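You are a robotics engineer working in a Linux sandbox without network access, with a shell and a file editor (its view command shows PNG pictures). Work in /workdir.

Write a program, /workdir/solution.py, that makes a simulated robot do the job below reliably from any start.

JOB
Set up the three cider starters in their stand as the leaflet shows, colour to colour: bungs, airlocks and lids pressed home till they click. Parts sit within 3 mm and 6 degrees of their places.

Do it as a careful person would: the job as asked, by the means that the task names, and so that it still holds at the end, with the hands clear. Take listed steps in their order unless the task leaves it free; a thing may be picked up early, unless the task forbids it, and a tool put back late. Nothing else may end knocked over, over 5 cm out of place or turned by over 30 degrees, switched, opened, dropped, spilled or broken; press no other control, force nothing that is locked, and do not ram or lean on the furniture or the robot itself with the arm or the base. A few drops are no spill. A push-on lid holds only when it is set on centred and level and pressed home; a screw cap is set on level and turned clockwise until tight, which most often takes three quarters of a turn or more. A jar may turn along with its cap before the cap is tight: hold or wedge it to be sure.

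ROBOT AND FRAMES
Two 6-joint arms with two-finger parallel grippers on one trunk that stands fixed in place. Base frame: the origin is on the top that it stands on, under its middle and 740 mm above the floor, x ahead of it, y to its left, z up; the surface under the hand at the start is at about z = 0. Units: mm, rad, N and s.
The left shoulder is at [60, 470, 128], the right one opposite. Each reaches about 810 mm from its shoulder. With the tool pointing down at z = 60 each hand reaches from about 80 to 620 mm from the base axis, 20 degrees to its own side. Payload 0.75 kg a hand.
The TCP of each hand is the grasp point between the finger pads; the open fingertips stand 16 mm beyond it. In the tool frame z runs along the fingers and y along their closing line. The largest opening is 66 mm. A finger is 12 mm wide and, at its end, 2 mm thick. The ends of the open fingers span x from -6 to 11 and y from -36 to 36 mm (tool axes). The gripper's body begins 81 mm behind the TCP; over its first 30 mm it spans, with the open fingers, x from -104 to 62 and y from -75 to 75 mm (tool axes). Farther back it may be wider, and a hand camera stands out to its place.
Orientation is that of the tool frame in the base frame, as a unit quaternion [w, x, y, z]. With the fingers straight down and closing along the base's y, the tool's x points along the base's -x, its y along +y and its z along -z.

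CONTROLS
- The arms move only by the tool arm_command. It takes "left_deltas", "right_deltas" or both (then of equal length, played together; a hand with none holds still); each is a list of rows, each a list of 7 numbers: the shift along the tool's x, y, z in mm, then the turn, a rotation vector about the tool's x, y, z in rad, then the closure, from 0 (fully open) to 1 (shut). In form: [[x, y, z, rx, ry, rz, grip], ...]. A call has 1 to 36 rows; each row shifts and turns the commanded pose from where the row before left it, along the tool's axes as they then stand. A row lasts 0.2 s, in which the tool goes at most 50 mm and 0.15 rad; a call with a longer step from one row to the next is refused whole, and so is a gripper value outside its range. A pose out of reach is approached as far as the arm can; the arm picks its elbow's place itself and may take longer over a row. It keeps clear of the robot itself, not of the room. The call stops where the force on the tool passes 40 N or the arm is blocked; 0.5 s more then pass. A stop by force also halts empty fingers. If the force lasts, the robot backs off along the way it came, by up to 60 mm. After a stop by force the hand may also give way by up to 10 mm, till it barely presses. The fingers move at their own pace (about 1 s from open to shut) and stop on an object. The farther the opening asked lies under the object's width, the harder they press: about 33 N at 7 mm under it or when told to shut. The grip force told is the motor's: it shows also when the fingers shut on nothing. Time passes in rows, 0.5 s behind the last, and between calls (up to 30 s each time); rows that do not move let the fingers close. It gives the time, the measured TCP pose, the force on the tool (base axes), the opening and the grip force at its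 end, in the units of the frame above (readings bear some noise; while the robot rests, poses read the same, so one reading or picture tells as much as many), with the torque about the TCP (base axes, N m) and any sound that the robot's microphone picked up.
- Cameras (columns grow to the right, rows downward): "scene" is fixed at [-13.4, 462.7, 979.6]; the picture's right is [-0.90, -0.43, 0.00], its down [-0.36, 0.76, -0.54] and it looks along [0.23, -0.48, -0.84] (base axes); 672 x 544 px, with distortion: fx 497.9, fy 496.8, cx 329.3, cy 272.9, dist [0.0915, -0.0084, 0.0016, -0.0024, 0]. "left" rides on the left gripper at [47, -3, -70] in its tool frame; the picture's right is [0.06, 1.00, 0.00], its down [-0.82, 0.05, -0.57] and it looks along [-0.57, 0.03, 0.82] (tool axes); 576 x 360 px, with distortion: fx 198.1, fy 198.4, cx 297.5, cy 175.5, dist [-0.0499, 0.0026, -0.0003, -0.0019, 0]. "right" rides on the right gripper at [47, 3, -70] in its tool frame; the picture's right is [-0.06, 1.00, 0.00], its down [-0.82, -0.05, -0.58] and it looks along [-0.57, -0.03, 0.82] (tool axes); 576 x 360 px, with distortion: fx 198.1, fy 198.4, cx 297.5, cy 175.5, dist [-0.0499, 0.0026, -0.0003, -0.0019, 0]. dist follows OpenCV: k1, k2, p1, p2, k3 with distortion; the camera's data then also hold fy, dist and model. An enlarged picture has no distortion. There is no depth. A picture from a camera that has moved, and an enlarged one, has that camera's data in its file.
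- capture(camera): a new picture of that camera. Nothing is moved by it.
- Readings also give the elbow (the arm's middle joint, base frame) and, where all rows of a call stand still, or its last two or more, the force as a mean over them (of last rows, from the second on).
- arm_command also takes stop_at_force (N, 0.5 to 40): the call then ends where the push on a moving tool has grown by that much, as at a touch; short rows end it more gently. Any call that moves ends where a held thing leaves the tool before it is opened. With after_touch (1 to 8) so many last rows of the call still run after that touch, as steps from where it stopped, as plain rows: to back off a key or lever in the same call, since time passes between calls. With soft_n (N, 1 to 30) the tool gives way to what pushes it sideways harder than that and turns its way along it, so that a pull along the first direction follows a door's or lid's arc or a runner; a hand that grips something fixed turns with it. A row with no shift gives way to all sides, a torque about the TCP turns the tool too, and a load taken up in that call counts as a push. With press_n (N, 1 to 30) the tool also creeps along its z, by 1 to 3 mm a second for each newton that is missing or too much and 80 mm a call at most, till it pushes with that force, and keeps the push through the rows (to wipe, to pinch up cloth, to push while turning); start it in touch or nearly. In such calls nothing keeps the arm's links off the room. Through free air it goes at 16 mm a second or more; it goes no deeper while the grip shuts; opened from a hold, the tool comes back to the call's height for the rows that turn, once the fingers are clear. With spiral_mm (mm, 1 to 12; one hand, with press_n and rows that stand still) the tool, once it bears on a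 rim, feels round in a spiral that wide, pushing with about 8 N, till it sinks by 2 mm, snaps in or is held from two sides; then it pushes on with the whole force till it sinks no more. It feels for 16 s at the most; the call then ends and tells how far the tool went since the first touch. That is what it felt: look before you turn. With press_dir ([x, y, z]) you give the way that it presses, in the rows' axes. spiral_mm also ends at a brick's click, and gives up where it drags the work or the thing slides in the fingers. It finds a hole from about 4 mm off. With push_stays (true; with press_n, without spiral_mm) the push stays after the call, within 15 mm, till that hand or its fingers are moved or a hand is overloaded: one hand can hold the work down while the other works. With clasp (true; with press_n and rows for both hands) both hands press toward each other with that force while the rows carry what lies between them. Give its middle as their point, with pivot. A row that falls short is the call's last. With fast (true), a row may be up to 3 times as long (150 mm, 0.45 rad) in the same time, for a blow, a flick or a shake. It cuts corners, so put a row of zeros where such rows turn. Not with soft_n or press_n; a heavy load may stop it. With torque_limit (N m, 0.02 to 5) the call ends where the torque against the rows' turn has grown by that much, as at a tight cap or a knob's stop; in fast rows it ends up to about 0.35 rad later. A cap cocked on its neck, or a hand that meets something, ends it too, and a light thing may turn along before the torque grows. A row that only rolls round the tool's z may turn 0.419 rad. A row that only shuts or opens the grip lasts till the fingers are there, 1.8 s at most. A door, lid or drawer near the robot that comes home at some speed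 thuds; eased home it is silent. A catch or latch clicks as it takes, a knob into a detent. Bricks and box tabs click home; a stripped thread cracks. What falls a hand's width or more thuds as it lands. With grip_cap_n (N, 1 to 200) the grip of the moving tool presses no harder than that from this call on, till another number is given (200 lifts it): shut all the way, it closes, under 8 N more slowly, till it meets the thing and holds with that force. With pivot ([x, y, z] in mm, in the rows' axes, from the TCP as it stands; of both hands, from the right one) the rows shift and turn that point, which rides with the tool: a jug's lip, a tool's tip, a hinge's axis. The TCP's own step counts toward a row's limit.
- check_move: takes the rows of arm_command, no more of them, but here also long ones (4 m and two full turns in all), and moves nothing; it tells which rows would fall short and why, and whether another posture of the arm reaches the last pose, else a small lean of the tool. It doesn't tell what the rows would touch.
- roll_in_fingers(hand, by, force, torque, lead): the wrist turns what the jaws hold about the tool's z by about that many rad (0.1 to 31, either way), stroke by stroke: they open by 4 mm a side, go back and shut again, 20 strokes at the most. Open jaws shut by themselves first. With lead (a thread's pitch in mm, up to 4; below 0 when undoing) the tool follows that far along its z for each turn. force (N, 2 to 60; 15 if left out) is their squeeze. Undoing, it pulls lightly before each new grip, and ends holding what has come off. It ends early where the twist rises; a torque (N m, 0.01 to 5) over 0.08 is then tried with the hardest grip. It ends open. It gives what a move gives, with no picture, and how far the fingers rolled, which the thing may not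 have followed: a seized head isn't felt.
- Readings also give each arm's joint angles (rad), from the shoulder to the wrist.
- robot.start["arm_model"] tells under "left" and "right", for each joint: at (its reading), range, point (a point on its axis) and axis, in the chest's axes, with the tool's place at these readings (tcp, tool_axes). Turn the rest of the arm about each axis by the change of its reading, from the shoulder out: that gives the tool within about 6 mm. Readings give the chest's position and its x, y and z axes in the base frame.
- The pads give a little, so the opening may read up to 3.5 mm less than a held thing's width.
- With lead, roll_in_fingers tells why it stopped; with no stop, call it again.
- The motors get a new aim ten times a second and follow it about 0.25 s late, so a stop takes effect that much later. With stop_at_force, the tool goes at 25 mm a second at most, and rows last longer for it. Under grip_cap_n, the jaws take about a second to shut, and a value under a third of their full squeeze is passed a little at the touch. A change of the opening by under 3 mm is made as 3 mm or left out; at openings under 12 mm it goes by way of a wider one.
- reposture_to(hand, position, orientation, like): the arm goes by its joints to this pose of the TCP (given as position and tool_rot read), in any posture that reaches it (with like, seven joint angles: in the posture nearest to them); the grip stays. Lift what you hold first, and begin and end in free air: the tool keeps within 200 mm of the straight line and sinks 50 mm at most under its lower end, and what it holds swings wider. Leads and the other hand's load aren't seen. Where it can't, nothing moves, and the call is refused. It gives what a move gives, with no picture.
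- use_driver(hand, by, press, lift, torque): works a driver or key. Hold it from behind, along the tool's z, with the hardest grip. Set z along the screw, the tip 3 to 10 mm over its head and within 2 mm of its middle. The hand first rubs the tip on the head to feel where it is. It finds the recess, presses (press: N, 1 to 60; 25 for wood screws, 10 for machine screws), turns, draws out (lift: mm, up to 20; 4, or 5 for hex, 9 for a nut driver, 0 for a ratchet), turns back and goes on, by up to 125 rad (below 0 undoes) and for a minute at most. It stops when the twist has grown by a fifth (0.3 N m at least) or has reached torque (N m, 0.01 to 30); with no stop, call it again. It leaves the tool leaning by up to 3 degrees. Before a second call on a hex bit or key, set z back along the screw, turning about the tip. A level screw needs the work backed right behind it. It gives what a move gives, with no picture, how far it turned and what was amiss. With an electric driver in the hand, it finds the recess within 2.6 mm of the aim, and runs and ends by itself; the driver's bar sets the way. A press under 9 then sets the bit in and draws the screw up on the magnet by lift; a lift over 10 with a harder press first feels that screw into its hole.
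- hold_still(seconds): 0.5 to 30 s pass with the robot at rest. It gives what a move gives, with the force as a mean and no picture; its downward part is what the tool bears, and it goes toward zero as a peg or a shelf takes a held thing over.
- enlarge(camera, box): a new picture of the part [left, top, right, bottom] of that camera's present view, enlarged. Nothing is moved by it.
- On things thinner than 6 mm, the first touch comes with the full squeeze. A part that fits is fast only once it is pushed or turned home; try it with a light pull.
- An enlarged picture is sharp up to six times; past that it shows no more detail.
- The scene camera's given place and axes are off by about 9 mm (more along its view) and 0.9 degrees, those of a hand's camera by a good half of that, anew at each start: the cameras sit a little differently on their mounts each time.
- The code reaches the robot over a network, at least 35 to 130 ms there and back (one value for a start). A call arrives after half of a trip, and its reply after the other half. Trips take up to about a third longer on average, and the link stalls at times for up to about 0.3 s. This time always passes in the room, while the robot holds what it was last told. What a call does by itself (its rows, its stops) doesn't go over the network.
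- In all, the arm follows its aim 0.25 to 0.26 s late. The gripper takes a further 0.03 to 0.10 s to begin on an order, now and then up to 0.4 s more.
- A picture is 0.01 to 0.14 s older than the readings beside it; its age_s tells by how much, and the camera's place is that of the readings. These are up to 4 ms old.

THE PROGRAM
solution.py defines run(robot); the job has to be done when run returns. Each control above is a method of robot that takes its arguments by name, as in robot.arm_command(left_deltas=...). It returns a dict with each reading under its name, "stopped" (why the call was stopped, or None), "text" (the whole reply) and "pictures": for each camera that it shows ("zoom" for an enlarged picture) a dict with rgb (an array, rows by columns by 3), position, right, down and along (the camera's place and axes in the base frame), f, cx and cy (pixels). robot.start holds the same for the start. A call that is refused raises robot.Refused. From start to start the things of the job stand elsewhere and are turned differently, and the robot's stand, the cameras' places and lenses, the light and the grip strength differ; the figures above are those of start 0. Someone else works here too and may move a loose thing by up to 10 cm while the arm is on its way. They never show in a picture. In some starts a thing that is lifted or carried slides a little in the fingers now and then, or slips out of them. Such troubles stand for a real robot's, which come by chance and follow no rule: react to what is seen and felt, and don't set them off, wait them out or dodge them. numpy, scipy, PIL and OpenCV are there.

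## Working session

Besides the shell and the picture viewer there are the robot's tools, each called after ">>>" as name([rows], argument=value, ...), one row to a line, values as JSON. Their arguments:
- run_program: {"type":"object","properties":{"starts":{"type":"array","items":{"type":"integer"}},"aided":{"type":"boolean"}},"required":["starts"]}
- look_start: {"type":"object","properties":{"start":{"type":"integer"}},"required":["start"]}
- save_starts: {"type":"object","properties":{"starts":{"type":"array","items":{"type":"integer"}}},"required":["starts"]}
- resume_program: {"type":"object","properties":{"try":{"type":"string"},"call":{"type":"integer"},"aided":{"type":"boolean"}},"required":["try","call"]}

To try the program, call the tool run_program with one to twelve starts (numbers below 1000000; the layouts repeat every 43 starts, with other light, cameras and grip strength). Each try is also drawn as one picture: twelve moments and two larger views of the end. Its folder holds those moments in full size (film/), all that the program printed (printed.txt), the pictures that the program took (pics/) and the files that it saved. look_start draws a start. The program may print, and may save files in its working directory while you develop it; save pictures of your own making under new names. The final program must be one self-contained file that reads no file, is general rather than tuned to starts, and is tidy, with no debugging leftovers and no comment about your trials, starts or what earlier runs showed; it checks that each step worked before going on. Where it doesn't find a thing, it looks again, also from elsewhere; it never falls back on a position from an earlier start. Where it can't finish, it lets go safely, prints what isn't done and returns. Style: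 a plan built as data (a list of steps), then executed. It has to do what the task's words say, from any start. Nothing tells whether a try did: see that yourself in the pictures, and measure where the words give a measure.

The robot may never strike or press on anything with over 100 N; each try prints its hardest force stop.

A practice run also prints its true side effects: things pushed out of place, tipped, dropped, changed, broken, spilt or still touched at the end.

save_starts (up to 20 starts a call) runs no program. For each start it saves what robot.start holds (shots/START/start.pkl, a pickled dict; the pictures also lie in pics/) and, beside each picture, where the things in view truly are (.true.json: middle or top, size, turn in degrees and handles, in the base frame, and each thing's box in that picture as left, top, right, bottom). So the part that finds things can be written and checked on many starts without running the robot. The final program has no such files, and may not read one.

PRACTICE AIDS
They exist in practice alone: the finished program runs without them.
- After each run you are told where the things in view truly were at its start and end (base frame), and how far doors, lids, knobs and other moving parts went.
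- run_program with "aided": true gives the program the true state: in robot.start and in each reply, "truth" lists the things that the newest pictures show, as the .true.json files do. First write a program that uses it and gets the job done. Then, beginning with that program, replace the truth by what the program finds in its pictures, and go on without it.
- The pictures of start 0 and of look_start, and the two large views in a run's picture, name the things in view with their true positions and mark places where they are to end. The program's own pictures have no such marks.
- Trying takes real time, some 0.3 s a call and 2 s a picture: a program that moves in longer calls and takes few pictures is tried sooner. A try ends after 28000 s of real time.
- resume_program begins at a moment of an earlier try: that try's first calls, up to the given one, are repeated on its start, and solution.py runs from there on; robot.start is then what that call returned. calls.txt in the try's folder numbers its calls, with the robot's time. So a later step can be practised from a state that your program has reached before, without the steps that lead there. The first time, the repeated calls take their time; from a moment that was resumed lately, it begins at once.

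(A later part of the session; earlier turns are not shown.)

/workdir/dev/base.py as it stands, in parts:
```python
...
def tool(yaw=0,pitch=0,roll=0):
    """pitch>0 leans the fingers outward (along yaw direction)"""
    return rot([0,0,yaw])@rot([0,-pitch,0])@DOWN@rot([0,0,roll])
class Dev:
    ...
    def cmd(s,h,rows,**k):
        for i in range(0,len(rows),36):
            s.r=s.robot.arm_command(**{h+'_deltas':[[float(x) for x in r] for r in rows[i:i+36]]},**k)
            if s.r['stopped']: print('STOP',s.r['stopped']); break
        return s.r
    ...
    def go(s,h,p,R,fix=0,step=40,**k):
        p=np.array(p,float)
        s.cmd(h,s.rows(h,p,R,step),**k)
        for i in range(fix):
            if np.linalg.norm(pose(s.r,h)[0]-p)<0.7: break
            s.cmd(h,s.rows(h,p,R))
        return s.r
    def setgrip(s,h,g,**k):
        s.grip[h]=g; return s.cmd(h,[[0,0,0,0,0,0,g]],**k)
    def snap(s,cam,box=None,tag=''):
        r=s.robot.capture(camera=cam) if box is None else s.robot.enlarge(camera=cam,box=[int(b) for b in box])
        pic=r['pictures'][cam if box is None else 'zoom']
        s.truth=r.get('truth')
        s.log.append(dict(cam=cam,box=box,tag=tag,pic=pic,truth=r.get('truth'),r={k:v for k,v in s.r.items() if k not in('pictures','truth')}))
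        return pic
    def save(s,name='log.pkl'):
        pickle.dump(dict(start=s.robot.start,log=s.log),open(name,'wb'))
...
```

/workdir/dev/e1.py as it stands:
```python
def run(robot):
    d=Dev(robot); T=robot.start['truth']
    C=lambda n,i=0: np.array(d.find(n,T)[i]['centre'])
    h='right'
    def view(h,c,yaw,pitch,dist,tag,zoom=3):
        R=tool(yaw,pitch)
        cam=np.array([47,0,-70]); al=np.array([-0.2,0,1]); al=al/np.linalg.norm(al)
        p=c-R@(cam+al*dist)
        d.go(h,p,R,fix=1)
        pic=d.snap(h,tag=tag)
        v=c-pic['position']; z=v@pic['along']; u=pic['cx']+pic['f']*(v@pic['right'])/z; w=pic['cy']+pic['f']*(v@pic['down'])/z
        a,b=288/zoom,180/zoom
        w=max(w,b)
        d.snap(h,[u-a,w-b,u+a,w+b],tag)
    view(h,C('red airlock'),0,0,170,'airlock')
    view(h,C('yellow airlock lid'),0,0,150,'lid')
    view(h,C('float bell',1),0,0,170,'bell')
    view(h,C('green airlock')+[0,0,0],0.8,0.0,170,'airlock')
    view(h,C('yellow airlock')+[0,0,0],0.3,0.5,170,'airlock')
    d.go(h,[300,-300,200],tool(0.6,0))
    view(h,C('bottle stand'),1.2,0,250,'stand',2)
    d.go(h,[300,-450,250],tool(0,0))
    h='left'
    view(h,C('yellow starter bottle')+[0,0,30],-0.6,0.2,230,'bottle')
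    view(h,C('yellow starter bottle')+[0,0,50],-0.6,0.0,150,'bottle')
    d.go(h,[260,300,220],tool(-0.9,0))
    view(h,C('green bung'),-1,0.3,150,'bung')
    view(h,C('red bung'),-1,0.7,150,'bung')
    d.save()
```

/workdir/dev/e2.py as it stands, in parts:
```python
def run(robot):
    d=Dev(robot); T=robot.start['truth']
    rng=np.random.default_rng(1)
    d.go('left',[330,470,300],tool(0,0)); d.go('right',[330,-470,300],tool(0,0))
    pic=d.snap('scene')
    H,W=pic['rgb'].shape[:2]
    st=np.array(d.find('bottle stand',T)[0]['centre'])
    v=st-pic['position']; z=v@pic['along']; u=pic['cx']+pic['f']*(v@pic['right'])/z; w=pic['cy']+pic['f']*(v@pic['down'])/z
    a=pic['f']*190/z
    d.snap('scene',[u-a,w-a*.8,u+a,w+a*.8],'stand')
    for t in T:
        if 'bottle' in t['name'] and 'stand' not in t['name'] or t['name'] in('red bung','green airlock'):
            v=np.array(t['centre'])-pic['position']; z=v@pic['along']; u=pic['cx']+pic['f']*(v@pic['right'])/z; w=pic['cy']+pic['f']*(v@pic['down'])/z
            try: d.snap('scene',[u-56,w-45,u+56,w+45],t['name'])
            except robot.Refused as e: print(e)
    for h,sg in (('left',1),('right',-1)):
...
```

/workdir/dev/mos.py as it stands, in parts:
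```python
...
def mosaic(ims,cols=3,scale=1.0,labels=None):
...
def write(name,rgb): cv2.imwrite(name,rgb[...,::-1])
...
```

View /tmp/m.png

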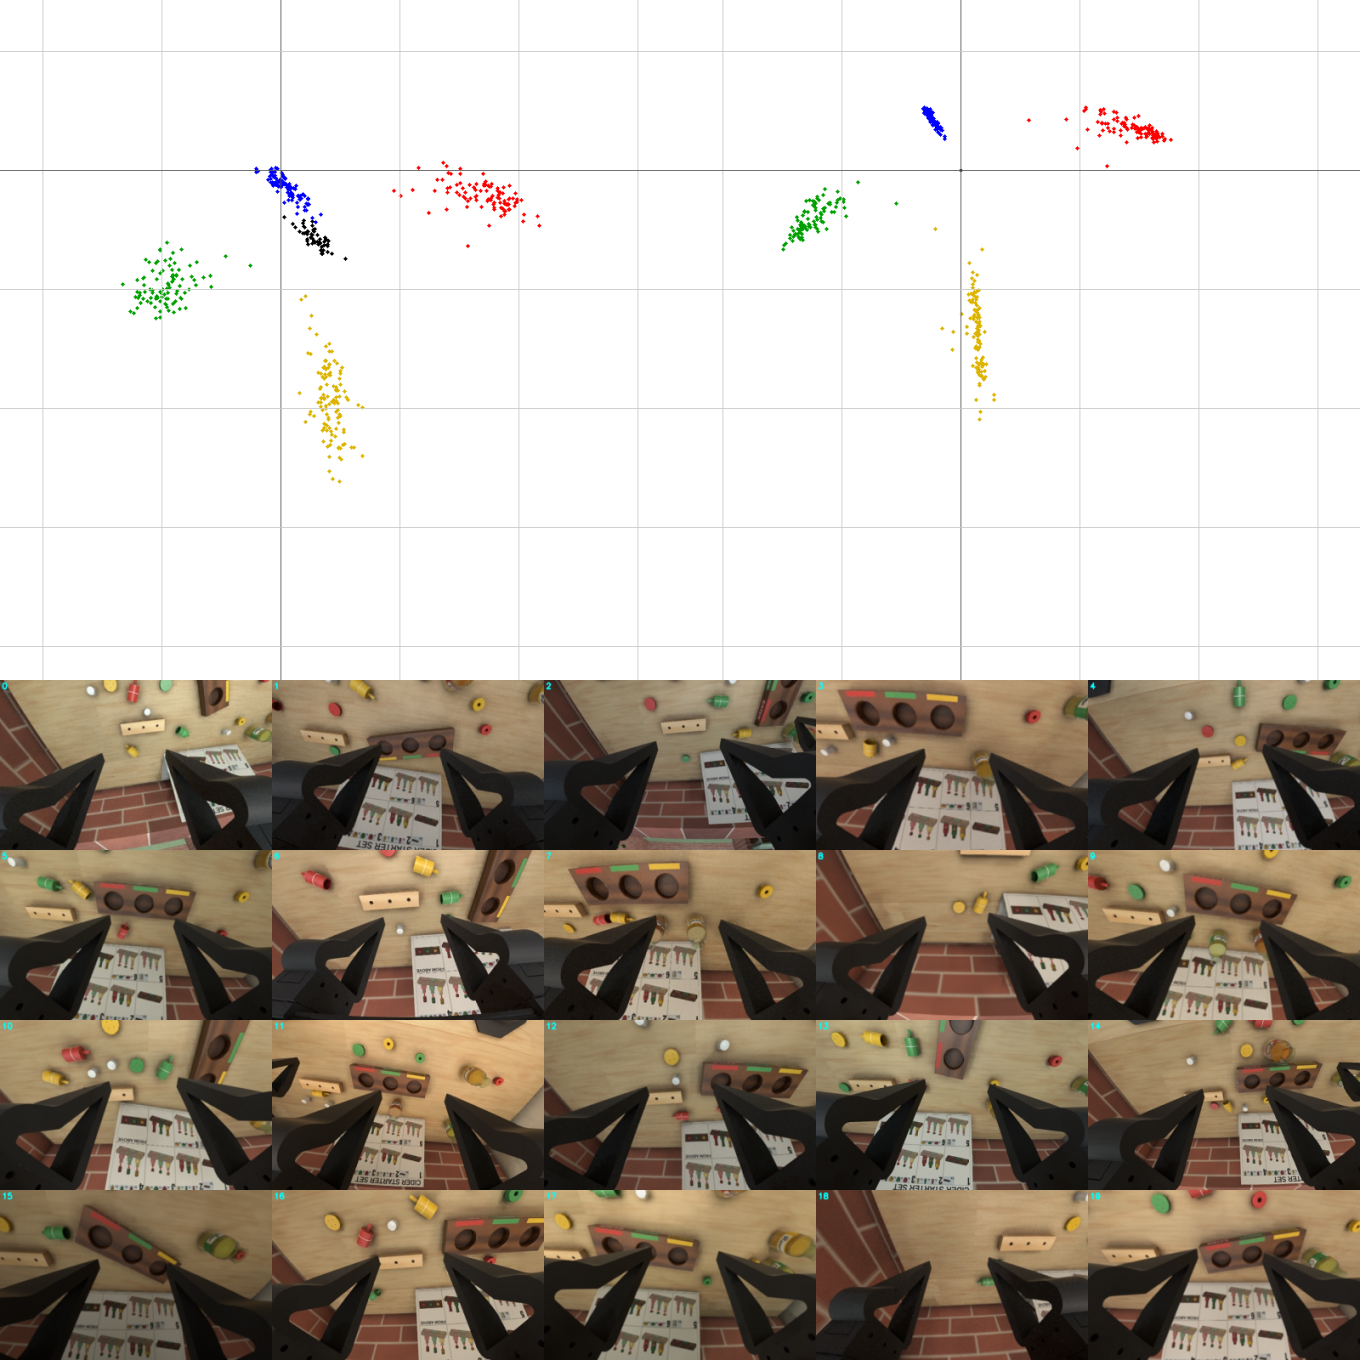

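```bash
cd /workdir
cat > dev/v0.py <<'EOF'
import numpy as np, cv2
from scipy.spatial.transform import Rotation as Ro
def rot(v): return Ro.from_rotvec(v).as_matrix()
def rvec(R): return Ro.from_matrix(R).as_rotvec()
def unit(v): return v/np.linalg.norm(v,axis=-1,keepdims=True)
def ramp(v,lo,hi): return np.clip((v-lo)/(hi-lo),0,1)
Z=np.array([0,0,1.])
def rings(*prof,n=48):
    t=np.linspace(0,2*np.pi,n,endpoint=False)
    return np.vstack([np.c_[r*np.cos(t),r*np.sin(t),np.full(n,z)] for r,z in prof])
def box(x,y,z): return np.array([[a,b,c] for a in x for b in y for c in z],float)
SH={'bung':[(None,rings((16.5,-1),(16.5,12),(15.5,13))),(None,rings((10.5,-13),(11.7,-10),(11.7,-1)))],
    'airlock':[(None,rings((17,-13),(17,33))),(None,rings((3,-33),(4,-30),(4,-13)))],
    'lid':[(None,rings((20.5,-5.5),(20.5,4.5),(19.5,5.5)))],
    'bell':[(None,rings((11,-17),(11,17)))],
    'stand':[('wood',box((-150,150),(-48,48),(-16,16)))]+[(c,box((x-35,x+35),(-46,-35),(16.2,))) for c,x in(('yellow',-95),('green',0),('red',95))]}
class View:
    def __init__(s,pic,tint=None):
        s.rgb=pic['rgb'].astype(np.float32); s.h,s.w=s.rgb.shape[:2]
        s.p=np.array(pic['position'],float); s.R=Ro.from_matrix(np.c_[pic['right'],pic['down'],pic['along']]).as_matrix()
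        s.f=np.array([pic['f'],pic.get('fy',pic['f'])]); s.c=np.array([pic['cx'],pic['cy']]); s.dist=np.array(pic.get('dist',[0]*5),float)
        sm=cv2.GaussianBlur(s.rgb,(0,0),0.8)+4
        ab=np.log(sm[...,[0,2]]/sm[...,[1]]); lum=sm[...,1]
        m=(ab[...,0]>0)&(ab[...,0]<.3)&(ab[...,1]<-.15)&(ab[...,1]>-.5)&(lum>70)
        s.tint=np.median(ab[m],0) if tint is None else tint; s.level=np.median(lum[m])
        a,b=np.moveaxis(ab-s.tint.astype(np.float32),2,0); l=lum/s.level
        s.ink={'red':ramp(a,.2,.5)*ramp(b,-.2,0)*ramp(sm[...,0]/s.level,.25,.45),'green':ramp(-a,.2,.4)*ramp(-b,-.2,-.05),
               'yellow':ramp(-b,.12,.36)*ramp(-abs(a-.06),-.3,-.15),'white':ramp(b,.05,.17)*ramp(l,.4,.6)*ramp(-abs(a+.1),-.25,-.15),
               'wood':ramp(-l,-.75,-.55)*ramp(a,-.05,.05)}
    def pix(s,Y):
        x=Y[:,:2]/np.maximum(Y[:,2:],1e-3); k1,k2,p1,p2,_=s.dist; r=np.minimum((x*x).sum(1),6)
        xy=x[:,0]*x[:,1]
        d=x*(1+k1*r+k2*r*r)[:,None]+np.c_[2*p1*xy+p2*(r+2*x[:,0]**2),p1*(r+2*x[:,1]**2)+2*p2*xy]
        return d*s.f+s.c
    def project(s,X): return s.pix((np.atleast_2d(X)-s.p)@s.R)
def outline(v,shape,colour,p,R,step=2.5):
    hulls=[]
    for ink,P in shape:
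        Y=(P@R.T+p-v.p)@v.R
        if Y[:,2].min()<10: continue
        u=(Y[:,:2]/Y[:,2:]*v.f[0]).astype(np.float32); i=cv2.convexHull(u,returnPoints=False)[:,0]
        hulls.append((ink or colour,P[i],u[i],Y[i,2]))
    out=[]
    for ink,P,u,z in hulls:
        e=np.roll(u,-1,0)-u; L=np.linalg.norm(e,axis=1); cum=np.r_[0,np.cumsum(L)]
        n=int(np.clip(cum[-1]/step,12,200)); t=(np.arange(n)+.5)*cum[-1]/n; k=np.searchsorted(cum,t)-1; w=(t-cum[k])/L[k]; k2=(k+1)%len(u)
        q=u[k]+e[k]*w[:,None]; w3=(w/z[k2]/((1-w)/z[k]+w/z[k2]))[:,None]; X=P[k]*(1-w3)+P[k2]*w3
        keep=np.ones(n,bool)
        for ink2,P2,u2,_ in hulls:
            if P2 is not P and ink2==ink: keep&=np.array([cv2.pointPolygonTest(u2,(float(a),float(b)),True)<-1.5 for a,b in q],bool)
        uv=v.project(X@R.T+p); tg=unit(v.project((X+unit(P[k2]-P[k])*.05)@R.T+p)-uv+1e-12); nr=np.c_[tg[:,1],-tg[:,0]]
        keep&=(uv>3).all(1)&(uv<[v.w-4,v.h-4]).all(1)
        if keep.any(): out.append((ink,X[keep],uv[keep],nr[keep]))
    return out
def sample(im,uv,nr,offs):
    m=(uv[:,None]+nr[:,None]*offs[None,:,None]).astype(np.float32)
    return cv2.remap(im,m,None,cv2.INTER_LINEAR,borderMode=cv2.BORDER_REPLICATE)
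def edges(v,ink,uv,nr,reach):
    offs=np.arange(-reach-3,reach+3.1,.5); P=sample(v.ink[ink],uv,nr,offs)
    ker=np.r_[np.ones(6),0,-np.ones(6)]/6
    from scipy.ndimage import correlate1d
    S=correlate1d(P,ker,axis=1,mode='nearest')[:,6:-6]; o=offs[6:-6]
    k=np.argmax(S*(1-.3*(o/reach)**2),1); ok=S[np.arange(len(k)),k]>.3; d=o[k]
    offs=np.arange(-3,3.1,.5)
    for _ in range(2):
        C=sample(v.rgb,uv+nr*d[:,None],nr,offs); a=C[:,:3].mean(1); b=C[:,-3:].mean(1); dd=a-b
        t=np.clip(((C-b[:,None])*dd[:,None]).sum(2)/((dd*dd).sum(1)[:,None]+1e-6),0,1)
        d=d+np.clip((t.sum(1)-6.5)*.5,-1,1)
    ok&=np.linalg.norm(dd,axis=1)>12
    return d,ok
def fit_camera(v,things,reaches=(6,4,3,2,2)):
    for reach in reaches:
        X=[];U=[];N=[];I=[]
        for j,(kind,col,p,R) in enumerate(things):
            for ink,P,uv,nr in outline(v,SH[kind],col,p,R):
                d,ok=edges(v,ink,uv,nr,reach)
                if ok.mean()<(.5 if kind!='stand' else .3): continue
                X.append((P@R.T+p)[ok]);U.append((uv+nr*d[:,None])[ok]);N.append(nr[ok]);I.append(np.full(ok.sum(),j))
        if not X: return None
        X,U,N,I=map(np.concatenate,(X,U,N,I))
        for it in range(3):
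            def res(x): return ((v.pix((X-v.p-x[:3])@(rot(x[3:6])@v.R))-U)*N).sum(1)+x[6]
            x0=np.zeros(7); r=res(x0); J=np.stack([(res(e)-r)/e.sum() for e in np.diag([.01]*3+[1e-4]*3+[.01])],1)
            w=1/(1+(r/(reach*.25))**2)
            H=J.T@(J*w[:,None])+np.diag([1e-3]*3+[10]*3+[1]); dx=-np.linalg.solve(H,J.T@(w*r))
            v.p=v.p+dx[:3]; v.R=rot(dx[3:6])@v.R
    return dict(n=len(set(I)),rms=np.median(abs(r+dx[6])),bias=dx[6],cov=np.linalg.inv(H)*4*.3**2,U=U)
def frame(ax):
    ax=unit(ax); x=unit(np.cross([.01,1,.02],ax)); return np.c_[x,np.cross(ax,x),ax]
def truth_things(T):
    out=[]
    for t in T:
        n=t['name']; c=np.array(t['centre']); yaw=np.radians(t['yaw']); col=n.split()[0]
        if n=='bottle stand': out.append(('stand',None,c,rot(Z*yaw)))
        elif n=='float bell': out.append(('bell','white',c,np.eye(3)))
        elif n.endswith('bung'): out.append(('bung',col,c,np.eye(3)))
        elif n.endswith('lid'): out.append(('lid',col,c-[0,0,.5],np.eye(3)))
        elif n.endswith('airlock'): out.append(('airlock',col,c,frame(np.array([np.cos(yaw),np.sin(yaw),0]))))
    return out
def draw(v,things,sc=2):
    im=cv2.resize(v.rgb.astype(np.uint8),None,fx=sc,fy=sc,interpolation=cv2.INTER_CUBIC)
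    for kind,col,p,R in things:
        for ink,P,uv,nr in outline(v,SH[kind],col,p,R):
            for q in ((uv+.5)*sc-.5).round().astype(int): im[q[1],q[0]]=(0,0,255)
    return im
EOF
cat > dev/cal1.py <<'EOF'
import sys,pickle; sys.path.insert(0,'dev')
from v0 import *; from mos import *
np.set_printoptions(precision=2, suppress=True, linewidth=160)
def coarse(v,things,R0):
    pts=[(col,p) for k,col,p,R in things if k!='stand']
    for k,col,p,R in things:
        if k=='stand': pts+=[(c,p+R@[x,-40,16]) for c,x in(('yellow',-95),('green',0),('red',95))]
    X=np.array([p for c,p in pts]); bl={c:cv2.GaussianBlur(v.ink[c],(0,0),4) for c in('red','green','yellow','white')}
    g=np.radians(np.arange(-8,8.1,1)); G=np.array(np.meshgrid(g,g,g)).reshape(3,-1).T
    Rs=v.R@Ro.from_rotvec(G).as_matrix(); Y=np.einsum('nj,kji->kni',X-v.p,Rs)
    uv=v.pix(Y.reshape(-1,3)).reshape(len(G),-1,2).astype(np.float32); uv[Y[...,2]<20]=-50
    sc=sum(cv2.remap(bl[c],uv[:,i:i+1].copy(),None,cv2.INTER_LINEAR)[:,0]*(.5 if c=='white' else 1) for i,(c,p) in enumerate(pts))
    v.R=Rs[np.argmax(sc)]
if __name__=='__main__':
  for run in sys.argv[1:]:
    D=pickle.load(open(f'runs/{run}/log.pkl','rb')); th=truth_things(D['start']['truth']); out=[]; ims=[]
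    for e in D['log']:
        if e['tag']!='cal': continue
        v=View(e['pic']); p0,R0=v.p.copy(),v.R.copy(); coarse(v,th,R0); f=fit_camera(v,th)
        if f is None: continue
        out.append(dict(cam=e['cam'],r=e['r'],p0=p0,R0=R0,p=v.p,R=v.R,**f))
        if len(out)%9==1: print(e['cam'],f['n'],'%.2f %.2f'%(f['rms'],f['bias']),v.p-p0,np.degrees(rvec(R0.T@v.R)),np.sqrt(np.diag(f['cov']))[:6]*[1,1,1,57,57,57]); ims.append(draw(v,th))
    pickle.dump(dict(model=D['start']['arm_model'],obs=out),open(f'runs/{run}/cal.pkl','wb'))
  write('/tmp/m.png',mosaic(ims[1:3]+ims[6:8],2,.75))
EOF
python3 dev/cal1.py 006_start1 006_start3 006_start8
```

```text
left 8 0.25 0.03 [-10.57   1.56   8.2 ] [-2.91  0.03 -6.05] [0.37 0.31 0.33 0.05 0.06 0.03]
left 9 0.26 -0.02 [-6.46  5.46  8.74] [-4.14  1.08 -5.61] [0.52 0.27 0.27 0.05 0.09 0.03]
left 9 0.26 0.01 [-9.9   1.74  8.82] [-2.28 -0.28 -6.37] [0.32 0.3  0.21 0.04 0.06 0.02]
left 8 0.24 0.02 [-9.87  0.64 10.91] [-0.89 -0.59 -6.64] [0.31 0.36 0.21 0.05 0.06 0.03]
left 11 0.21 -0.05 [-11.75   1.7    8.62] [-1.92 -0.26 -6.73] [0.43 0.41 0.39 0.05 0.07 0.05]
right 9 0.35 -0.06 [-1.75  4.74 -3.42] [-1.29  0.19  1.01] [0.65 0.39 0.32 0.06 0.11 0.03]
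right 6 0.27 0.02 [-4.91  4.88 -3.51] [-1.5  -0.63  0.44] [0.4  0.26 0.39 0.06 0.07 0.04]
right 9 0.31 -0.11 [-6.   -0.47 -2.82] [-0.52 -0.85  0.21] [0.27 0.17 0.09 0.03 0.05 0.02]
right 11 0.22 -0.13 [-4.29  2.15 -2.73] [-0.86 -0.78  0.13] [0.38 0.21 0.3  0.04 0.07 0.02]
right 10 0.22 -0.09 [-4.03  4.75 -1.46] [-1.19 -0.45  0.39] [0.71 0.4  0.34 0.06 0.11 0.03]
left 9 0.36 -0.05 [-5.18  1.35 -2.93] [-0.57  0.56 -0.81] [0.4  0.4  0.37 0.07 0.07 0.03]
left 6 0.33 -0.02 [-6.55  0.27 -2.41] [-0.49  1.13 -0.64] [0.66 0.56 0.41 0.09 0.14 0.04]
left 10 0.34 -0.05 [-5.56  3.06 -2.29] [-0.7   0.41 -0.95] [0.38 0.41 0.27 0.07 0.07 0.02]
left 9 0.22 0.02 [-1.46  5.02 -2.31] [-0.35  1.03 -0.57] [0.46 0.4  0.54 0.07 0.07 0.04]
left 8 0.34 0.03 [-5.62  3.26 -1.14] [-0.7   0.63 -0.85] [0.44 0.41 0.25 0.08 0.08 0.03]
right 7 0.31 -0.03 [-5.73 -4.02  6.73] [-0.19 -1.96 -1.2 ] [0.45 0.27 0.24 0.06 0.08 0.03]
right 9 0.41 -0.05 [-8.53  3.09  5.22] [-1.39 -1.98 -0.53] [0.44 0.36 0.33 0.06 0.08 0.03]
right 11 0.23 -0.08 [-1.04 -6.13  9.86] [ 2.16 -1.04 -0.43] [0.65 0.27 0.35 0.05 0.09 0.04]
right 8 0.31 -0.10 [-6.38 -4.55  7.06] [ 0.46 -2.04 -1.25] [0.57 0.33 0.43 0.07 0.08 0.05]
right 8 0.33 -0.07 [-10.12  -0.24   5.93] [-0.71 -2.41  0.15] [0.83 0.7  0.44 0.13 0.14 0.04]
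left 9 0.22 -0.01 [5.67 8.75 4.96] [ 0.54 -2.42 -2.28] [0.35 0.32 0.32 0.06 0.08 0.03]
left 6 0.24 -0.00 [4.91 4.88 6.35] [ 2.33 -1.89 -1.47] [0.51 0.36 0.31 0.06 0.08 0.03]
left 10 0.25 0.02 [2.76 7.09 3.36] [-0.18 -2.37 -2.61] [0.38 0.3  0.44 0.06 0.07 0.03]
left 10 0.22 -0.01 [3.15 6.36 4.81] [ 2.54 -0.77 -1.95] [0.39 0.23 0.23 0.05 0.07 0.03]
left 8 0.21 0.00 [-0.4   7.03  0.16] [-2.56 -1.14 -2.24] [0.61 0.54 0.91 0.08 0.11 0.05]
right 9 0.31 -0.10 [-2.02  7.11  2.87] [ 0.89 -0.79 -4.29] [0.34 0.24 0.21 0.04 0.07 0.03]
right 8 0.25 -0.09 [-3.1   3.63  0.51] [-2.71  0.06 -3.59] [0.4  0.32 0.26 0.07 0.08 0.02]
right 9 0.26 -0.03 [-5.92  5.49 -0.09] [-3.12  0.47 -2.88] [0.56 0.48 0.31 0.09 0.1  0.02]
right 8 0.23 -0.04 [-3.87  4.88  0.84] [-2.41 -0.09 -3.75] [0.22 0.18 0.13 0.04 0.04 0.02]
right 8 0.24 -0.02 [-3.37  5.28  1.1 ] [-2.29 -0.08 -3.67] [0.39 0.28 0.25 0.06 0.08 0.02]
```

```bash
cd /workdir; cat > dev/cal2.py <<'EOF'
import sys,pickle; sys.path.insert(0,'dev')
from v0 import *
from scipy.optimize import least_squares
np.set_printoptions(precision=2, suppress=True, linewidth=170)
IDX=[0,1,3,4,5,6]
def fk(m,q):
    R=np.eye(3); t=np.array([0,0,128.]); ax=[];pt=[]
    for j,i in enumerate(IDX):
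        a=unit(np.array(m['axis'][i])); c=np.array(m['point'][i])
        ax.append(R@a); pt.append(R@c+t); Q=rot(a*(q[j]-m['at'][i])); t=t+R@(c-Q@c); R=R@Q
    return R@m['tcp']+t, R@Ro.from_matrix(np.array(m['tool_axes']).T).as_matrix(), np.array(ax), np.array(pt)
def pose(r,h):
    q=r[h+'_tool_rot']; return np.array(r[h+'_position'],float), Ro.from_quat([q[1],q[2],q[3],q[0]]).as_matrix()
def data(run,h):
    D=pickle.load(open(f'runs/{run}/cal.pkl','rb')); m=D['model'][h]; O=[]
    prev=None
    for o in D['obs']:
        if o['cam']!=h: continue
        q=np.array(o['r'][h+'_joint angles'])[IDX]; p,R,ax,pt=fk(m,q); pr,Rr=pose(o['r'],h)
        dq=q-prev if prev is not None else q*0; prev=q
        if o['n']<5 or o['rms']>.5: continue
        coms=[(pt[1]+pt[2])/2,(pt[2]+pt[4])/2,pt[4]*.6+p*.4]; ms=[.8,.8,.9]; first=[1,2,5]
        tau=np.array([sum(ax[j]@np.cross(c-pt[j],[0,0,-9.81e-3*w]) for c,w,f in zip(coms,ms,first) if j<=f+(1 if f==2 else 0)) for j in range(6)])
        J=np.r_[np.cross(ax,o['p0']-pt).T,ax.T]
        e=np.r_[o['p']-o['p0'],rvec(o['R']@o['R0'].T)]
        O.append(dict(q=q,J=J,e=e,tau=tau,R0=o['R0'],Rt=Rr,dq=dq,fkerr=np.r_[p-pr,57.3*rvec(R@Rr.T)],cov=o['cov'][:6,:6],ax=ax,pt=pt,p0=o['p0'],p=o['p'],R=o['R'],m=m,pr=pr))
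    return O
if __name__=='__main__':
  for run in ['006_start1','006_start3','006_start8']:
    for h in('left','right'):
        O=data(run,h); print(run,h,len(O),'fk',np.std([o['fkerr'] for o in O],0))
        for name in('off','flex','flex+sgn','flex+sgn+dir'):
            def res(x):
                r=[]
                for o in O:
                    dq=x[:6].copy()
                    if 'flex' in name: dq+=x[12:18]*o['tau']
                    if 'sgn' in name: dq+=x[18:24]*np.tanh(o['tau']*20)
                    if 'dir' in name: dq+=x[24:30]*np.sign(o['dq'])
                    p,R,_,_=fk(o['m'],o['q']+np.radians(dq)); pn,Rn,_,_=fk(o['m'],o['q']); D=R@Rn.T
                    pc=p+D@(o['p0']-pn)+R@x[6:9]; Rc=D@o['R0']@rot(np.radians(x[9:12]))
                    r.append(np.r_[o['p']-pc,np.degrees(rvec(o['R']@Rc.T))])
                return np.array(r)
            s=least_squares(lambda x: np.r_[(res(x)*[1,1,1,5,5,5]).ravel(),x*.05],np.zeros(30),loss='soft_l1',max_nfev=8)
            print('  ',name,res(s.x).std(0),'\n       off',s.x[:6],'mount',s.x[6:12],'' if name=='off' else ('flex',s.x[12:18],s.x[18:24],s.x[24:]))
EOF
python3 dev/cal2.py | sed 's/array//g'
```

```text
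006_start1 left 43 fk [0.23 0.26 0.3  0.06 0.06 0.07]
   off [2.19 3.26 2.45 0.16 0.22 0.19] 
       off [-0.61 -2.01  0.24  3.38 -0.51  1.96] mount [ 0.92 -0.37  0.05 -0.58  0.88 -1.45] 
   flex [2.67 2.71 3.55 0.54 0.68 0.35] 
       off [-0.89 -0.85 -0.01  2.44 -0.37  2.31] mount [ 0.33 -0.29  0.02 -0.55  0.3  -2.33] ('flex', ([-0.  , -0.15, -0.04, -0.02,  0.02,  0.  ]), ([0., 0., 0., 0., 0., 0.]), ([0., 0., 0., 0., 0., 0.]))
   flex+sgn [2.66 2.73 2.81 0.53 0.66 0.36] 
       off [-0.88 -0.7  -0.    2.42 -0.38  2.29] mount [ 0.31 -0.3   0.03 -0.53  0.28 -2.32] ('flex', ([-0.  , -0.06, -0.01, -0.01,  0.01,  0.  ]), ([-0.  , -0.7 , -0.  , -0.03,  0.07,  0.  ]), ([0., 0., 0., 0., 0., 0.]))
   flex+sgn+dir [2.63 2.81 2.38 0.49 0.66 0.42] 
       off [-0.77 -0.6   0.    2.47 -0.39  2.25] mount [ 0.3  -0.3   0.04 -0.55  0.3  -2.25] ('flex', ([ 0.  , -0.1 , -0.01, -0.01,  0.01, -0.  ]), ([-0.  , -0.6 ,  0.  , -0.01,  0.04, -0.  ]), ([ 0.22,  0.26,  0.  ,  0.05, -0.09, -0.09]))
006_start1 right 45 fk [0.23 0.26 0.27 0.06 0.05 0.07]
   off [0.86 0.64 0.63 0.07 0.13 0.05] 
       off [ 0.53 -0.04  0.14 -0.23 -0.56  4.88] mount [-0.03  0.29  2.29 -0.91  2.23 -2.98] 
   flex [0.79 0.9  0.5  0.08 0.13 0.05] 
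       off [ 0.58 -0.16  0.21 -0.22 -0.89  1.64] mount [-0.09  2.49  0.55 -0.91  0.3  -0.31] ('flex', ([ 0.  ,  0.02,  0.06,  0.03, -0.19,  0.  ]), ([0., 0., 0., 0., 0., 0.]), ([0., 0., 0., 0., 0., 0.]))
   flex+sgn [0.79 0.87 0.51 0.09 0.13 0.06] 
       off [ 0.57 -0.08  0.18 -0.22 -0.89  1.66] mount [-0.12  2.56  0.57 -0.91  0.32 -0.34] ('flex', ([-0.  ,  0.02,  0.03,  0.02, -0.05,  0.  ]), ([-0.  , -0.08,  0.18,  0.03, -0.05,  0.  ]), ([0., 0., 0., 0., 0., 0.]))
   flex+sgn+dir [0.88 0.66 0.5  0.09 0.13 0.05] 
       off [ 0.49 -0.1   0.23 -0.23 -0.6   1.81] mount [-0.33  3.    2.13 -0.9   0.46 -0.52] ('flex', ([ 0.  ,  0.02, -0.07,  0.15, -0.06, -0.  ]), ([ 0.  , -0.1 ,  0.23,  0.04,  0.02, -0.01]), ([ 0.  ,  0.02,  0.03,  0.01,  0.02, -0.  ]))
006_start3 left 45 fk [0.24 0.29 0.36 0.06 0.06 0.06]
   off [1.03 1.22 0.59 0.14 0.15 0.11] 
       off [ 0.07 -0.53  0.72  0.24 -0.63  0.82] mount [ 3.26 -0.84  1.47 -0.23  0.24 -0.16] 
   flex [1.06 1.3  0.55 0.15 0.15 0.11] 
       off [ 0.1  -0.65  0.37  0.23 -0.63  0.8 ] mount [ 3.1  -0.74  1.41 -0.23  0.27 -0.21] ('flex', ([-0.  ,  0.02,  0.1 ,  0.13, -0.04,  0.  ]), ([0., 0., 0., 0., 0., 0.]), ([0., 0., 0., 0., 0., 0.]))
   flex+sgn [0.84 0.69 0.51 0.14 0.14 0.08] 
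       off [-0.06 -0.22  0.01  0.25  0.21  3.53] mount [ 4.19  0.68  5.93 -0.19 -1.38  2.16] ('flex', ([ 0.  , -0.  , -0.07,  1.09,  0.8 , -0.14]), ([ 0.  , -0.22,  0.01, -0.16, -0.01, -2.79]), ([0., 0., 0., 0., 0., 0.]))
   flex+sgn+dir [0.94 1.11 0.54 0.15 0.15 0.11] 
       off [ 0.06 -0.23  0.36  0.24 -0.57  0.84] mount [ 3.4  -0.9   1.7  -0.24  0.23 -0.14] ('flex', ([ 0.  , -0.01, -0.02,  0.03,  0.06,  0.  ]), ([-0.  , -0.23,  0.36,  0.02, -0.02,  0.  ]), ([ 0.01, -0.02, -0.07, -0.  , -0.01,  0.01]))
006_start3 right 45 fk [0.25 0.24 0.27 0.06 0.05 0.06]
   off [2.07 2.16 1.11 0.08 0.1  0.12] 
       off [ 1.14 -0.75 -0.34 -2.47  1.38  1.04] mount [ 1.78  0.85 -0.34 -0.04 -0.19  0.4 ] 
   flex [1.41 1.04 0.67 0.16 0.22 0.15] 
       off [ 1.11 -0.79 -0.09 -2.84  1.46  1.29] mount [ 4.24  1.69 -0.5  -0.08  0.3   0.37] ('flex', ([-0.  ,  0.09, -0.18,  0.18, -0.15,  0.  ]), ([0., 0., 0., 0., 0., 0.]), ([0., 0., 0., 0., 0., 0.]))
   flex+sgn [1.96 1.93 0.66 0.09 0.17 0.13] 
       off [ 1.17 -0.47  0.01 -2.66  1.45  1.11] mount [ 2.16  1.03 -0.27 -0.13  0.05  0.5 ] ('flex', ([-0.  ,  0.05, -0.11,  0.03, -0.09,  0.  ]), ([-0.  , -0.47,  0.01, -0.04,  0.01,  0.  ]), ([0., 0., 0., 0., 0., 0.]))
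   flex+sgn+dir [1.89 1.88 0.63 0.12 0.2  0.12] 
       off [ 1.14 -0.54  0.02 -2.62  1.38  1.09] mount [ 2.21  1.02 -0.23 -0.15  0.03  0.49] ('flex', ([ 0.  ,  0.08, -0.12,  0.06, -0.11,  0.  ]), ([ 0.  , -0.54,  0.02,  0.15,  0.05,  0.  ]), ([ 0.04,  0.04, -0.05,  0.05, -0.02,  0.03]))
006_start8 left 44 fk [0.27 0.25 0.26 0.06 0.07 0.09]
   off [1.73 1.72 1.48 0.23 0.17 0.07] 
       off [-1.97  0.25 -0.72  2.24  2.74 -0.68] mount [-0.61  0.29 -0.98 -0.12 -0.32  0.33] 
   flex [1.58 1.82 1.07 0.25 0.16 0.07] 
       off [-1.97  0.64 -1.1   2.23  2.68 -0.72] mount [-0.67  0.31 -1.57 -0.1  -0.29  0.31] ('flex', ([ 0.  , -0.07,  0.11,  0.37,  0.32,  0.  ]), ([0., 0., 0., 0., 0., 0.]), ([0., 0., 0., 0., 0., 0.]))
   flex+sgn [1.6  1.82 1.05 0.24 0.16 0.06] 
       off [-1.98  0.31 -0.85  2.23  2.69 -0.73] mount [-0.65  0.31 -1.52 -0.09 -0.29  0.31] ('flex', ([-0.  , -0.06,  0.27,  0.22, -0.25,  0.  ]), ([ 0.  ,  0.31, -0.85,  0.05,  0.06,  0.  ]), ([0., 0., 0., 0., 0., 0.]))
   flex+sgn+dir [1.52 1.78 1.02 0.25 0.16 0.09] 
       off [-2.    0.33 -0.78  2.24  2.78 -0.72] mount [-0.6   0.28 -1.54 -0.16 -0.27  0.34] ('flex', ([ 0.  , -0.06,  0.22,  0.1 , -0.19,  0.  ]), ([ 0.  ,  0.33, -0.78,  0.2 ,  0.11,  0.01]), ([-0.06, -0.  ,  0.03,  0.03,  0.06, -0.04]))
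006_start8 right 45 fk [0.28 0.23 0.27 0.07 0.07 0.07]
   off [1.57 1.81 1.3  0.35 0.22 0.09] 
       off [ 1.87 -0.35 -0.15 -1.91 -1.5  -0.37] mount [ 0.2   0.35  0.22 -0.13 -0.03 -0.81] 
   flex [1.39 1.89 0.63 0.33 0.22 0.09] 
       off [ 1.85 -0.74  0.03 -1.91 -1.47 -0.34] mount [ 0.26  0.41  0.27 -0.15 -0.03 -0.83] ('flex', ([-0.  ,  0.08, -0.05, -0.  ,  0.  ,  0.  ]), ([0., 0., 0., 0., 0., 0.]), ([0., 0., 0., 0., 0., 0.]))
   flex+sgn [1.33 1.98 0.55 0.32 0.22 0.09] 
       off [ 1.84 -0.47  0.03 -1.89 -1.5  -0.37] mount [ 0.21  0.41  0.28 -0.12 -0.01 -0.85] ('flex', ([ 0.  ,  0.11, -0.04, -0.  , -0.01,  0.  ]), ([-0.  , -0.47,  0.03, -0.01,  0.03,  0.  ]), ([0., 0., 0., 0., 0., 0.]))
   flex+sgn+dir [1.31 2.08 0.55 0.33 0.23 0.11] 
       off [ 1.86 -0.44  0.03 -1.87 -1.51 -0.36] mount [ 0.21  0.4   0.28 -0.11 -0.05 -0.85] ('flex', ([-0.  ,  0.1 , -0.04,  0.  ,  0.  ,  0.  ]), ([ 0.  , -0.44,  0.03,  0.02,  0.07,  0.  ]), ([-0.01,  0.05,  0.02,  0.03,  0.06, -0.07]))
```

```bash
cd /workdir; cat > dev/cal3.py <<'EOF'
import sys; sys.path.insert(0,'dev')
from cal2 import *
def fk2(m,q,geo):
    R=np.eye(3); t=np.array([0,0,128.])
    for j,i in enumerate(IDX):
        a=unit(np.array(m['axis'][i])); c=np.array(m['point'][i])
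        Q=rot(np.radians(geo[j,3:])); t=t+R@(c-Q@c+geo[j,:3]); R=R@Q
        Q=rot(a*(q[j]-m['at'][i])); t=t+R@(c-Q@c); R=R@Q
    return R@m['tcp']+t, R@Ro.from_matrix(np.array(m['tool_axes']).T).as_matrix()
def model(x,o):
    dq=x[:6]+x[12:18]*o['tau']+x[18:24]*np.tanh(o['tau']*20)+x[24:30]*np.sign(o['dq'])+x[30:36]*np.sin(o['q'])+x[36:42]*np.cos(o['q'])
    p,R=fk2(o['m'],o['q']+np.radians(dq),x[42:78].reshape(6,6)); pn,Rn=o['nom']; D=R@Rn.T
    pc=p+D@(o['p0']-pn)+R@x[6:9]; Rc=D@o['R0']@rot(np.radians(x[9:12]))
    return np.r_[o['p']-pc,np.degrees(rvec(o['R']@Rc.T))]
sets={'off':list(range(12)),'flex':list(range(18)),'sgn':list(range(24)),'dir':list(range(18))+list(range(24,30)),'ecc':list(range(18))+list(range(30,42)),'base':list(range(18))+list(range(42,48)),'geo':list(range(18))+list(range(42,78))}
for run in ['006_start1','006_start3','006_start8']:
    for h in('left','right'):
        O=data(run,h); print(run,h)
        for o in O: o['nom']=fk(o['m'],o['q'])[:2]
        W=np.array([1,1,1,5,5,5]); x=np.zeros(78)
        def jac(x,idx):
            r=np.array([model(x,o)*W for o in O]).ravel()
            return r,np.stack([(np.array([model(x+np.eye(78)[i]*.01,o)*W for o in O]).ravel()-r)/.01 for i in idx],1)
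        for it in range(2):
            r,J=jac(x,range(12)); x[:12]-=np.linalg.solve(J.T@J+np.eye(12)*.05,J.T@r+x[:12]*.05)
        r,J=jac(x,range(78))
        for n,idx in sets.items():
            A=J[:,idx]; d=-np.linalg.solve(A.T@A+np.eye(len(idx))*.05,A.T@r+x[idx]*.05); y=x.copy(); y[idx]+=d
            print('  %5s'%n,((r+A@d).reshape(-1,6)/W).std(0), *( [y[:6],y[6:12]] if n=='off' else [y[idx[-6:]]] if n not in('geo','ecc') else [y[30:42]] if n=='ecc' else []))
EOF
python3 dev/cal3.py
```

```text
006_start1 left
    off [0.88 1.31 1.48 0.14 0.13 0.11] [-0.87 -1.25  1.23  3.71 -2.39  2.48] [ 6.36 -1.03 -9.36 -0.51  0.94 -1.04]
   flex [0.85 1.35 1.09 0.16 0.11 0.11] [ 0.    0.07  0.64  0.46 -0.8  -0.  ]
    sgn [0.86 1.36 1.08 0.16 0.11 0.11] [ 0.   -0.85 -0.65  0.04 -0.12 -0.07]
    dir [0.81 1.3  1.11 0.17 0.11 0.11] [ 0.04 -0.04 -0.02 -0.02 -0.01 -0.02]
    ecc [0.76 1.07 0.94 0.16 0.13 0.13] [ 1.05  0.2  -0.23  0.4   0.19  0.04  0.23  1.52  0.32  1.21  1.07  0.16]
   base [0.69 0.44 0.81 0.09 0.11 0.09] [-7.39  2.92  0.05  0.02  0.28  0.57]
    geo [0.69 0.42 0.65 0.08 0.1  0.07]
006_start1 right
    off [0.83 0.66 0.65 0.07 0.13 0.05] [ 0.54 -0.06  0.15 -0.23 -0.56  2.07] [-0.26  2.49  2.31 -0.91  0.59 -0.68]
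   flex [0.82 0.69 0.51 0.09 0.13 0.05] [ 0.    0.02 -0.1   0.43  0.01 -0.01]
    sgn [0.82 0.69 0.51 0.09 0.13 0.05] [ 0.   -0.1   0.27 -0.04 -0.01 -0.16]
    dir [0.82 0.68 0.5  0.09 0.13 0.06] [ 0.    0.01  0.02  0.01  0.01 -0.  ]
    ecc [0.82 0.67 0.49 0.08 0.13 0.06] [ 0.07  0.21  0.24 -0.19  0.73  0.01 -0.05 -0.06  0.07  0.06  0.06 -0.01]
   base [0.69 0.35 0.39 0.06 0.12 0.05] [-4.09 -0.15 -0.68 -0.08 -0.05  0.05]
    geo [0.65 0.33 0.38 0.05 0.12 0.05]
006_start3 left
    off [0.82 0.7  0.51 0.14 0.14 0.08] [-0.05 -0.45 -0.18  0.24  0.15  1.4 ] [ 3.98 -1.22  5.63 -0.19 -0.15  0.42]
   flex [0.82 0.69 0.52 0.14 0.14 0.08] [ 0.   -0.   -0.1   0.47  0.71 -0.01]
    sgn [0.84 0.69 0.52 0.14 0.13 0.08] [ 0.   -0.22  0.09 -0.17  0.01 -0.17]
    dir [0.82 0.67 0.51 0.14 0.14 0.08] [-0.    0.   -0.04  0.   -0.01 -0.01]
    ecc [0.78 0.61 0.52 0.14 0.13 0.09] [ 0.24 -1.1  -0.03 -0.4  -1.01 -0.04  0.49 -0.59  0.27  1.42  0.38 -0.1 ]
   base [0.71 0.59 0.39 0.08 0.13 0.06] [-1.26  0.67 -2.61  0.34  0.82 -0.04]
    geo [0.65 0.53 0.37 0.08 0.12 0.06]
006_start3 right
    off [0.72 0.45 0.52 0.08 0.1  0.09] [ 0.89  0.18 -0.28 -2.46  0.34  1.38] [ 7.14  1.93 -6.98 -0.01  0.11 -0.06]
   flex [0.72 0.45 0.53 0.08 0.1  0.09] [ 0.    0.01 -0.07  0.3   0.07  0.02]
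    sgn [0.72 0.45 0.53 0.08 0.1  0.09] [ 0.    0.07 -0.01 -0.07  0.03  0.32]
    dir [0.7  0.42 0.54 0.08 0.1  0.09] [-0.01  0.02  0.03  0.02  0.01  0.01]
    ecc [0.7  0.37 0.5  0.08 0.1  0.09] [ 0.26 -1.18  0.44 -0.23 -0.11  0.06  0.32 -0.76 -0.25 -0.86 -0.32  0.05]
   base [0.7  0.37 0.46 0.07 0.1  0.08] [ 2.03  0.46  0.99 -0.12 -0.11  0.48]
    geo [0.7  0.37 0.43 0.06 0.09 0.08]
006_start8 left
    off [1.81 1.53 1.38 0.23 0.17 0.06] [-2.    0.21 -0.32  2.21  2.43 -2.2 ] [-0.92 -1.36 -2.9  -0.17  0.53 -0.9 ]
   flex [1.64 1.67 0.96 0.23 0.16 0.05] [ 0.   -0.06  0.75  0.37 -1.   -0.  ]
    sgn [1.62 1.67 0.96 0.22 0.16 0.05] [ 0.    0.3  -1.53 -0.19  0.21 -0.05]
    dir [1.55 1.6  0.96 0.22 0.17 0.1 ] [-0.09 -0.01 -0.02  0.02  0.02 -0.05]
    ecc [1.55 1.58 0.98 0.2  0.16 0.08] [ 2.02  1.93 -0.61 -0.4   1.88 -0.19  2.18  2.15 -0.13 -1.01 -0.63  0.08]
   base [0.74 0.64 0.89 0.15 0.12 0.05] [ 8.21  2.27 -2.42 -0.03  0.42  0.38]
    geo [0.63 0.66 0.82 0.14 0.12 0.04]
006_start8 right
    off [1.41 1.67 1.25 0.14 0.13 0.08] [ 1.84 -0.21  0.38 -2.3  -2.38 -2.78] [ 1.33  3.83 -3.07  0.01 -1.12  1.55]
   flex [1.28 1.76 0.49 0.16 0.11 0.08] [ 0.    0.09 -0.53  1.19  0.55 -0.  ]
    sgn [1.28 1.76 0.49 0.17 0.11 0.08] [ 0.   -0.37  1.19  0.03  0.06 -0.09]
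    dir [1.29 1.75 0.47 0.17 0.11 0.08] [ 0.01  0.01 -0.01  0.01 -0.03 -0.01]
    ecc [1.35 1.45 0.47 0.16 0.12 0.08] [ 0.52 -4.65  0.01 -0.3   1.05  0.08 -0.21 -1.22  0.13 -1.28  0.6   0.07]
   base [0.58 0.41 0.34 0.07 0.09 0.05] [-9.04  0.32 -0.33 -0.18 -0.2   0.33]
    geo [0.56 0.41 0.31 0.07 0.09 0.05]
```

```bash
cd /workdir
cat > dev/e3.py <<'EOF'
def run(robot):
    d=Dev(robot)
    d.go('left',[300,470,300],tool(0,0)); d.go('right',[300,-470,300],tool(0,0))
    d.go('left',[270,400,200],tool(-1.2,-0.3)); d.go('right',[270,-400,200],tool(1.2,-0.3))
    for h in('left','right'):
        for g in (0,.5,.8,1):
            d.setgrip(h,g); d.cmd(h,[[0,0,0,0,0,0,g]]*2)
            d.snap(h,tag=str(d.r[h+'_gripper_width'])); d.snap(h,[168,90,428,252],tag='z')
    d.setgrip('right',0); d.setgrip('left',0)
    for k,R in enumerate([tool(0.5,0),tool(0.5,0,1.0),tool(0.5,0,-1.),tool(0.5,0,-2.), tool(0.5,1.57,0)]):
        d.go('right',[330,-280,200],R)
        pic=robot.start['pictures']['scene']; c=pose(d.r,'right')[0]-R[:,2]*90
        v=c-pic['position']; z=v@pic['along']; u=pic['cx']+pic['f']*(v@pic['right'])/z; w=pic['cy']+pic['f']*(v@pic['down'])/z
        a=pic['f']*190/z
        try: d.snap('scene',[u-a,w-a*.8,u+a,w+a*.8],'hand')
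        except robot.Refused as e: print(e)
    d.save()
EOF
cat dev/base.py dev/e3.py > solution.py
```

```text
(no output)
```

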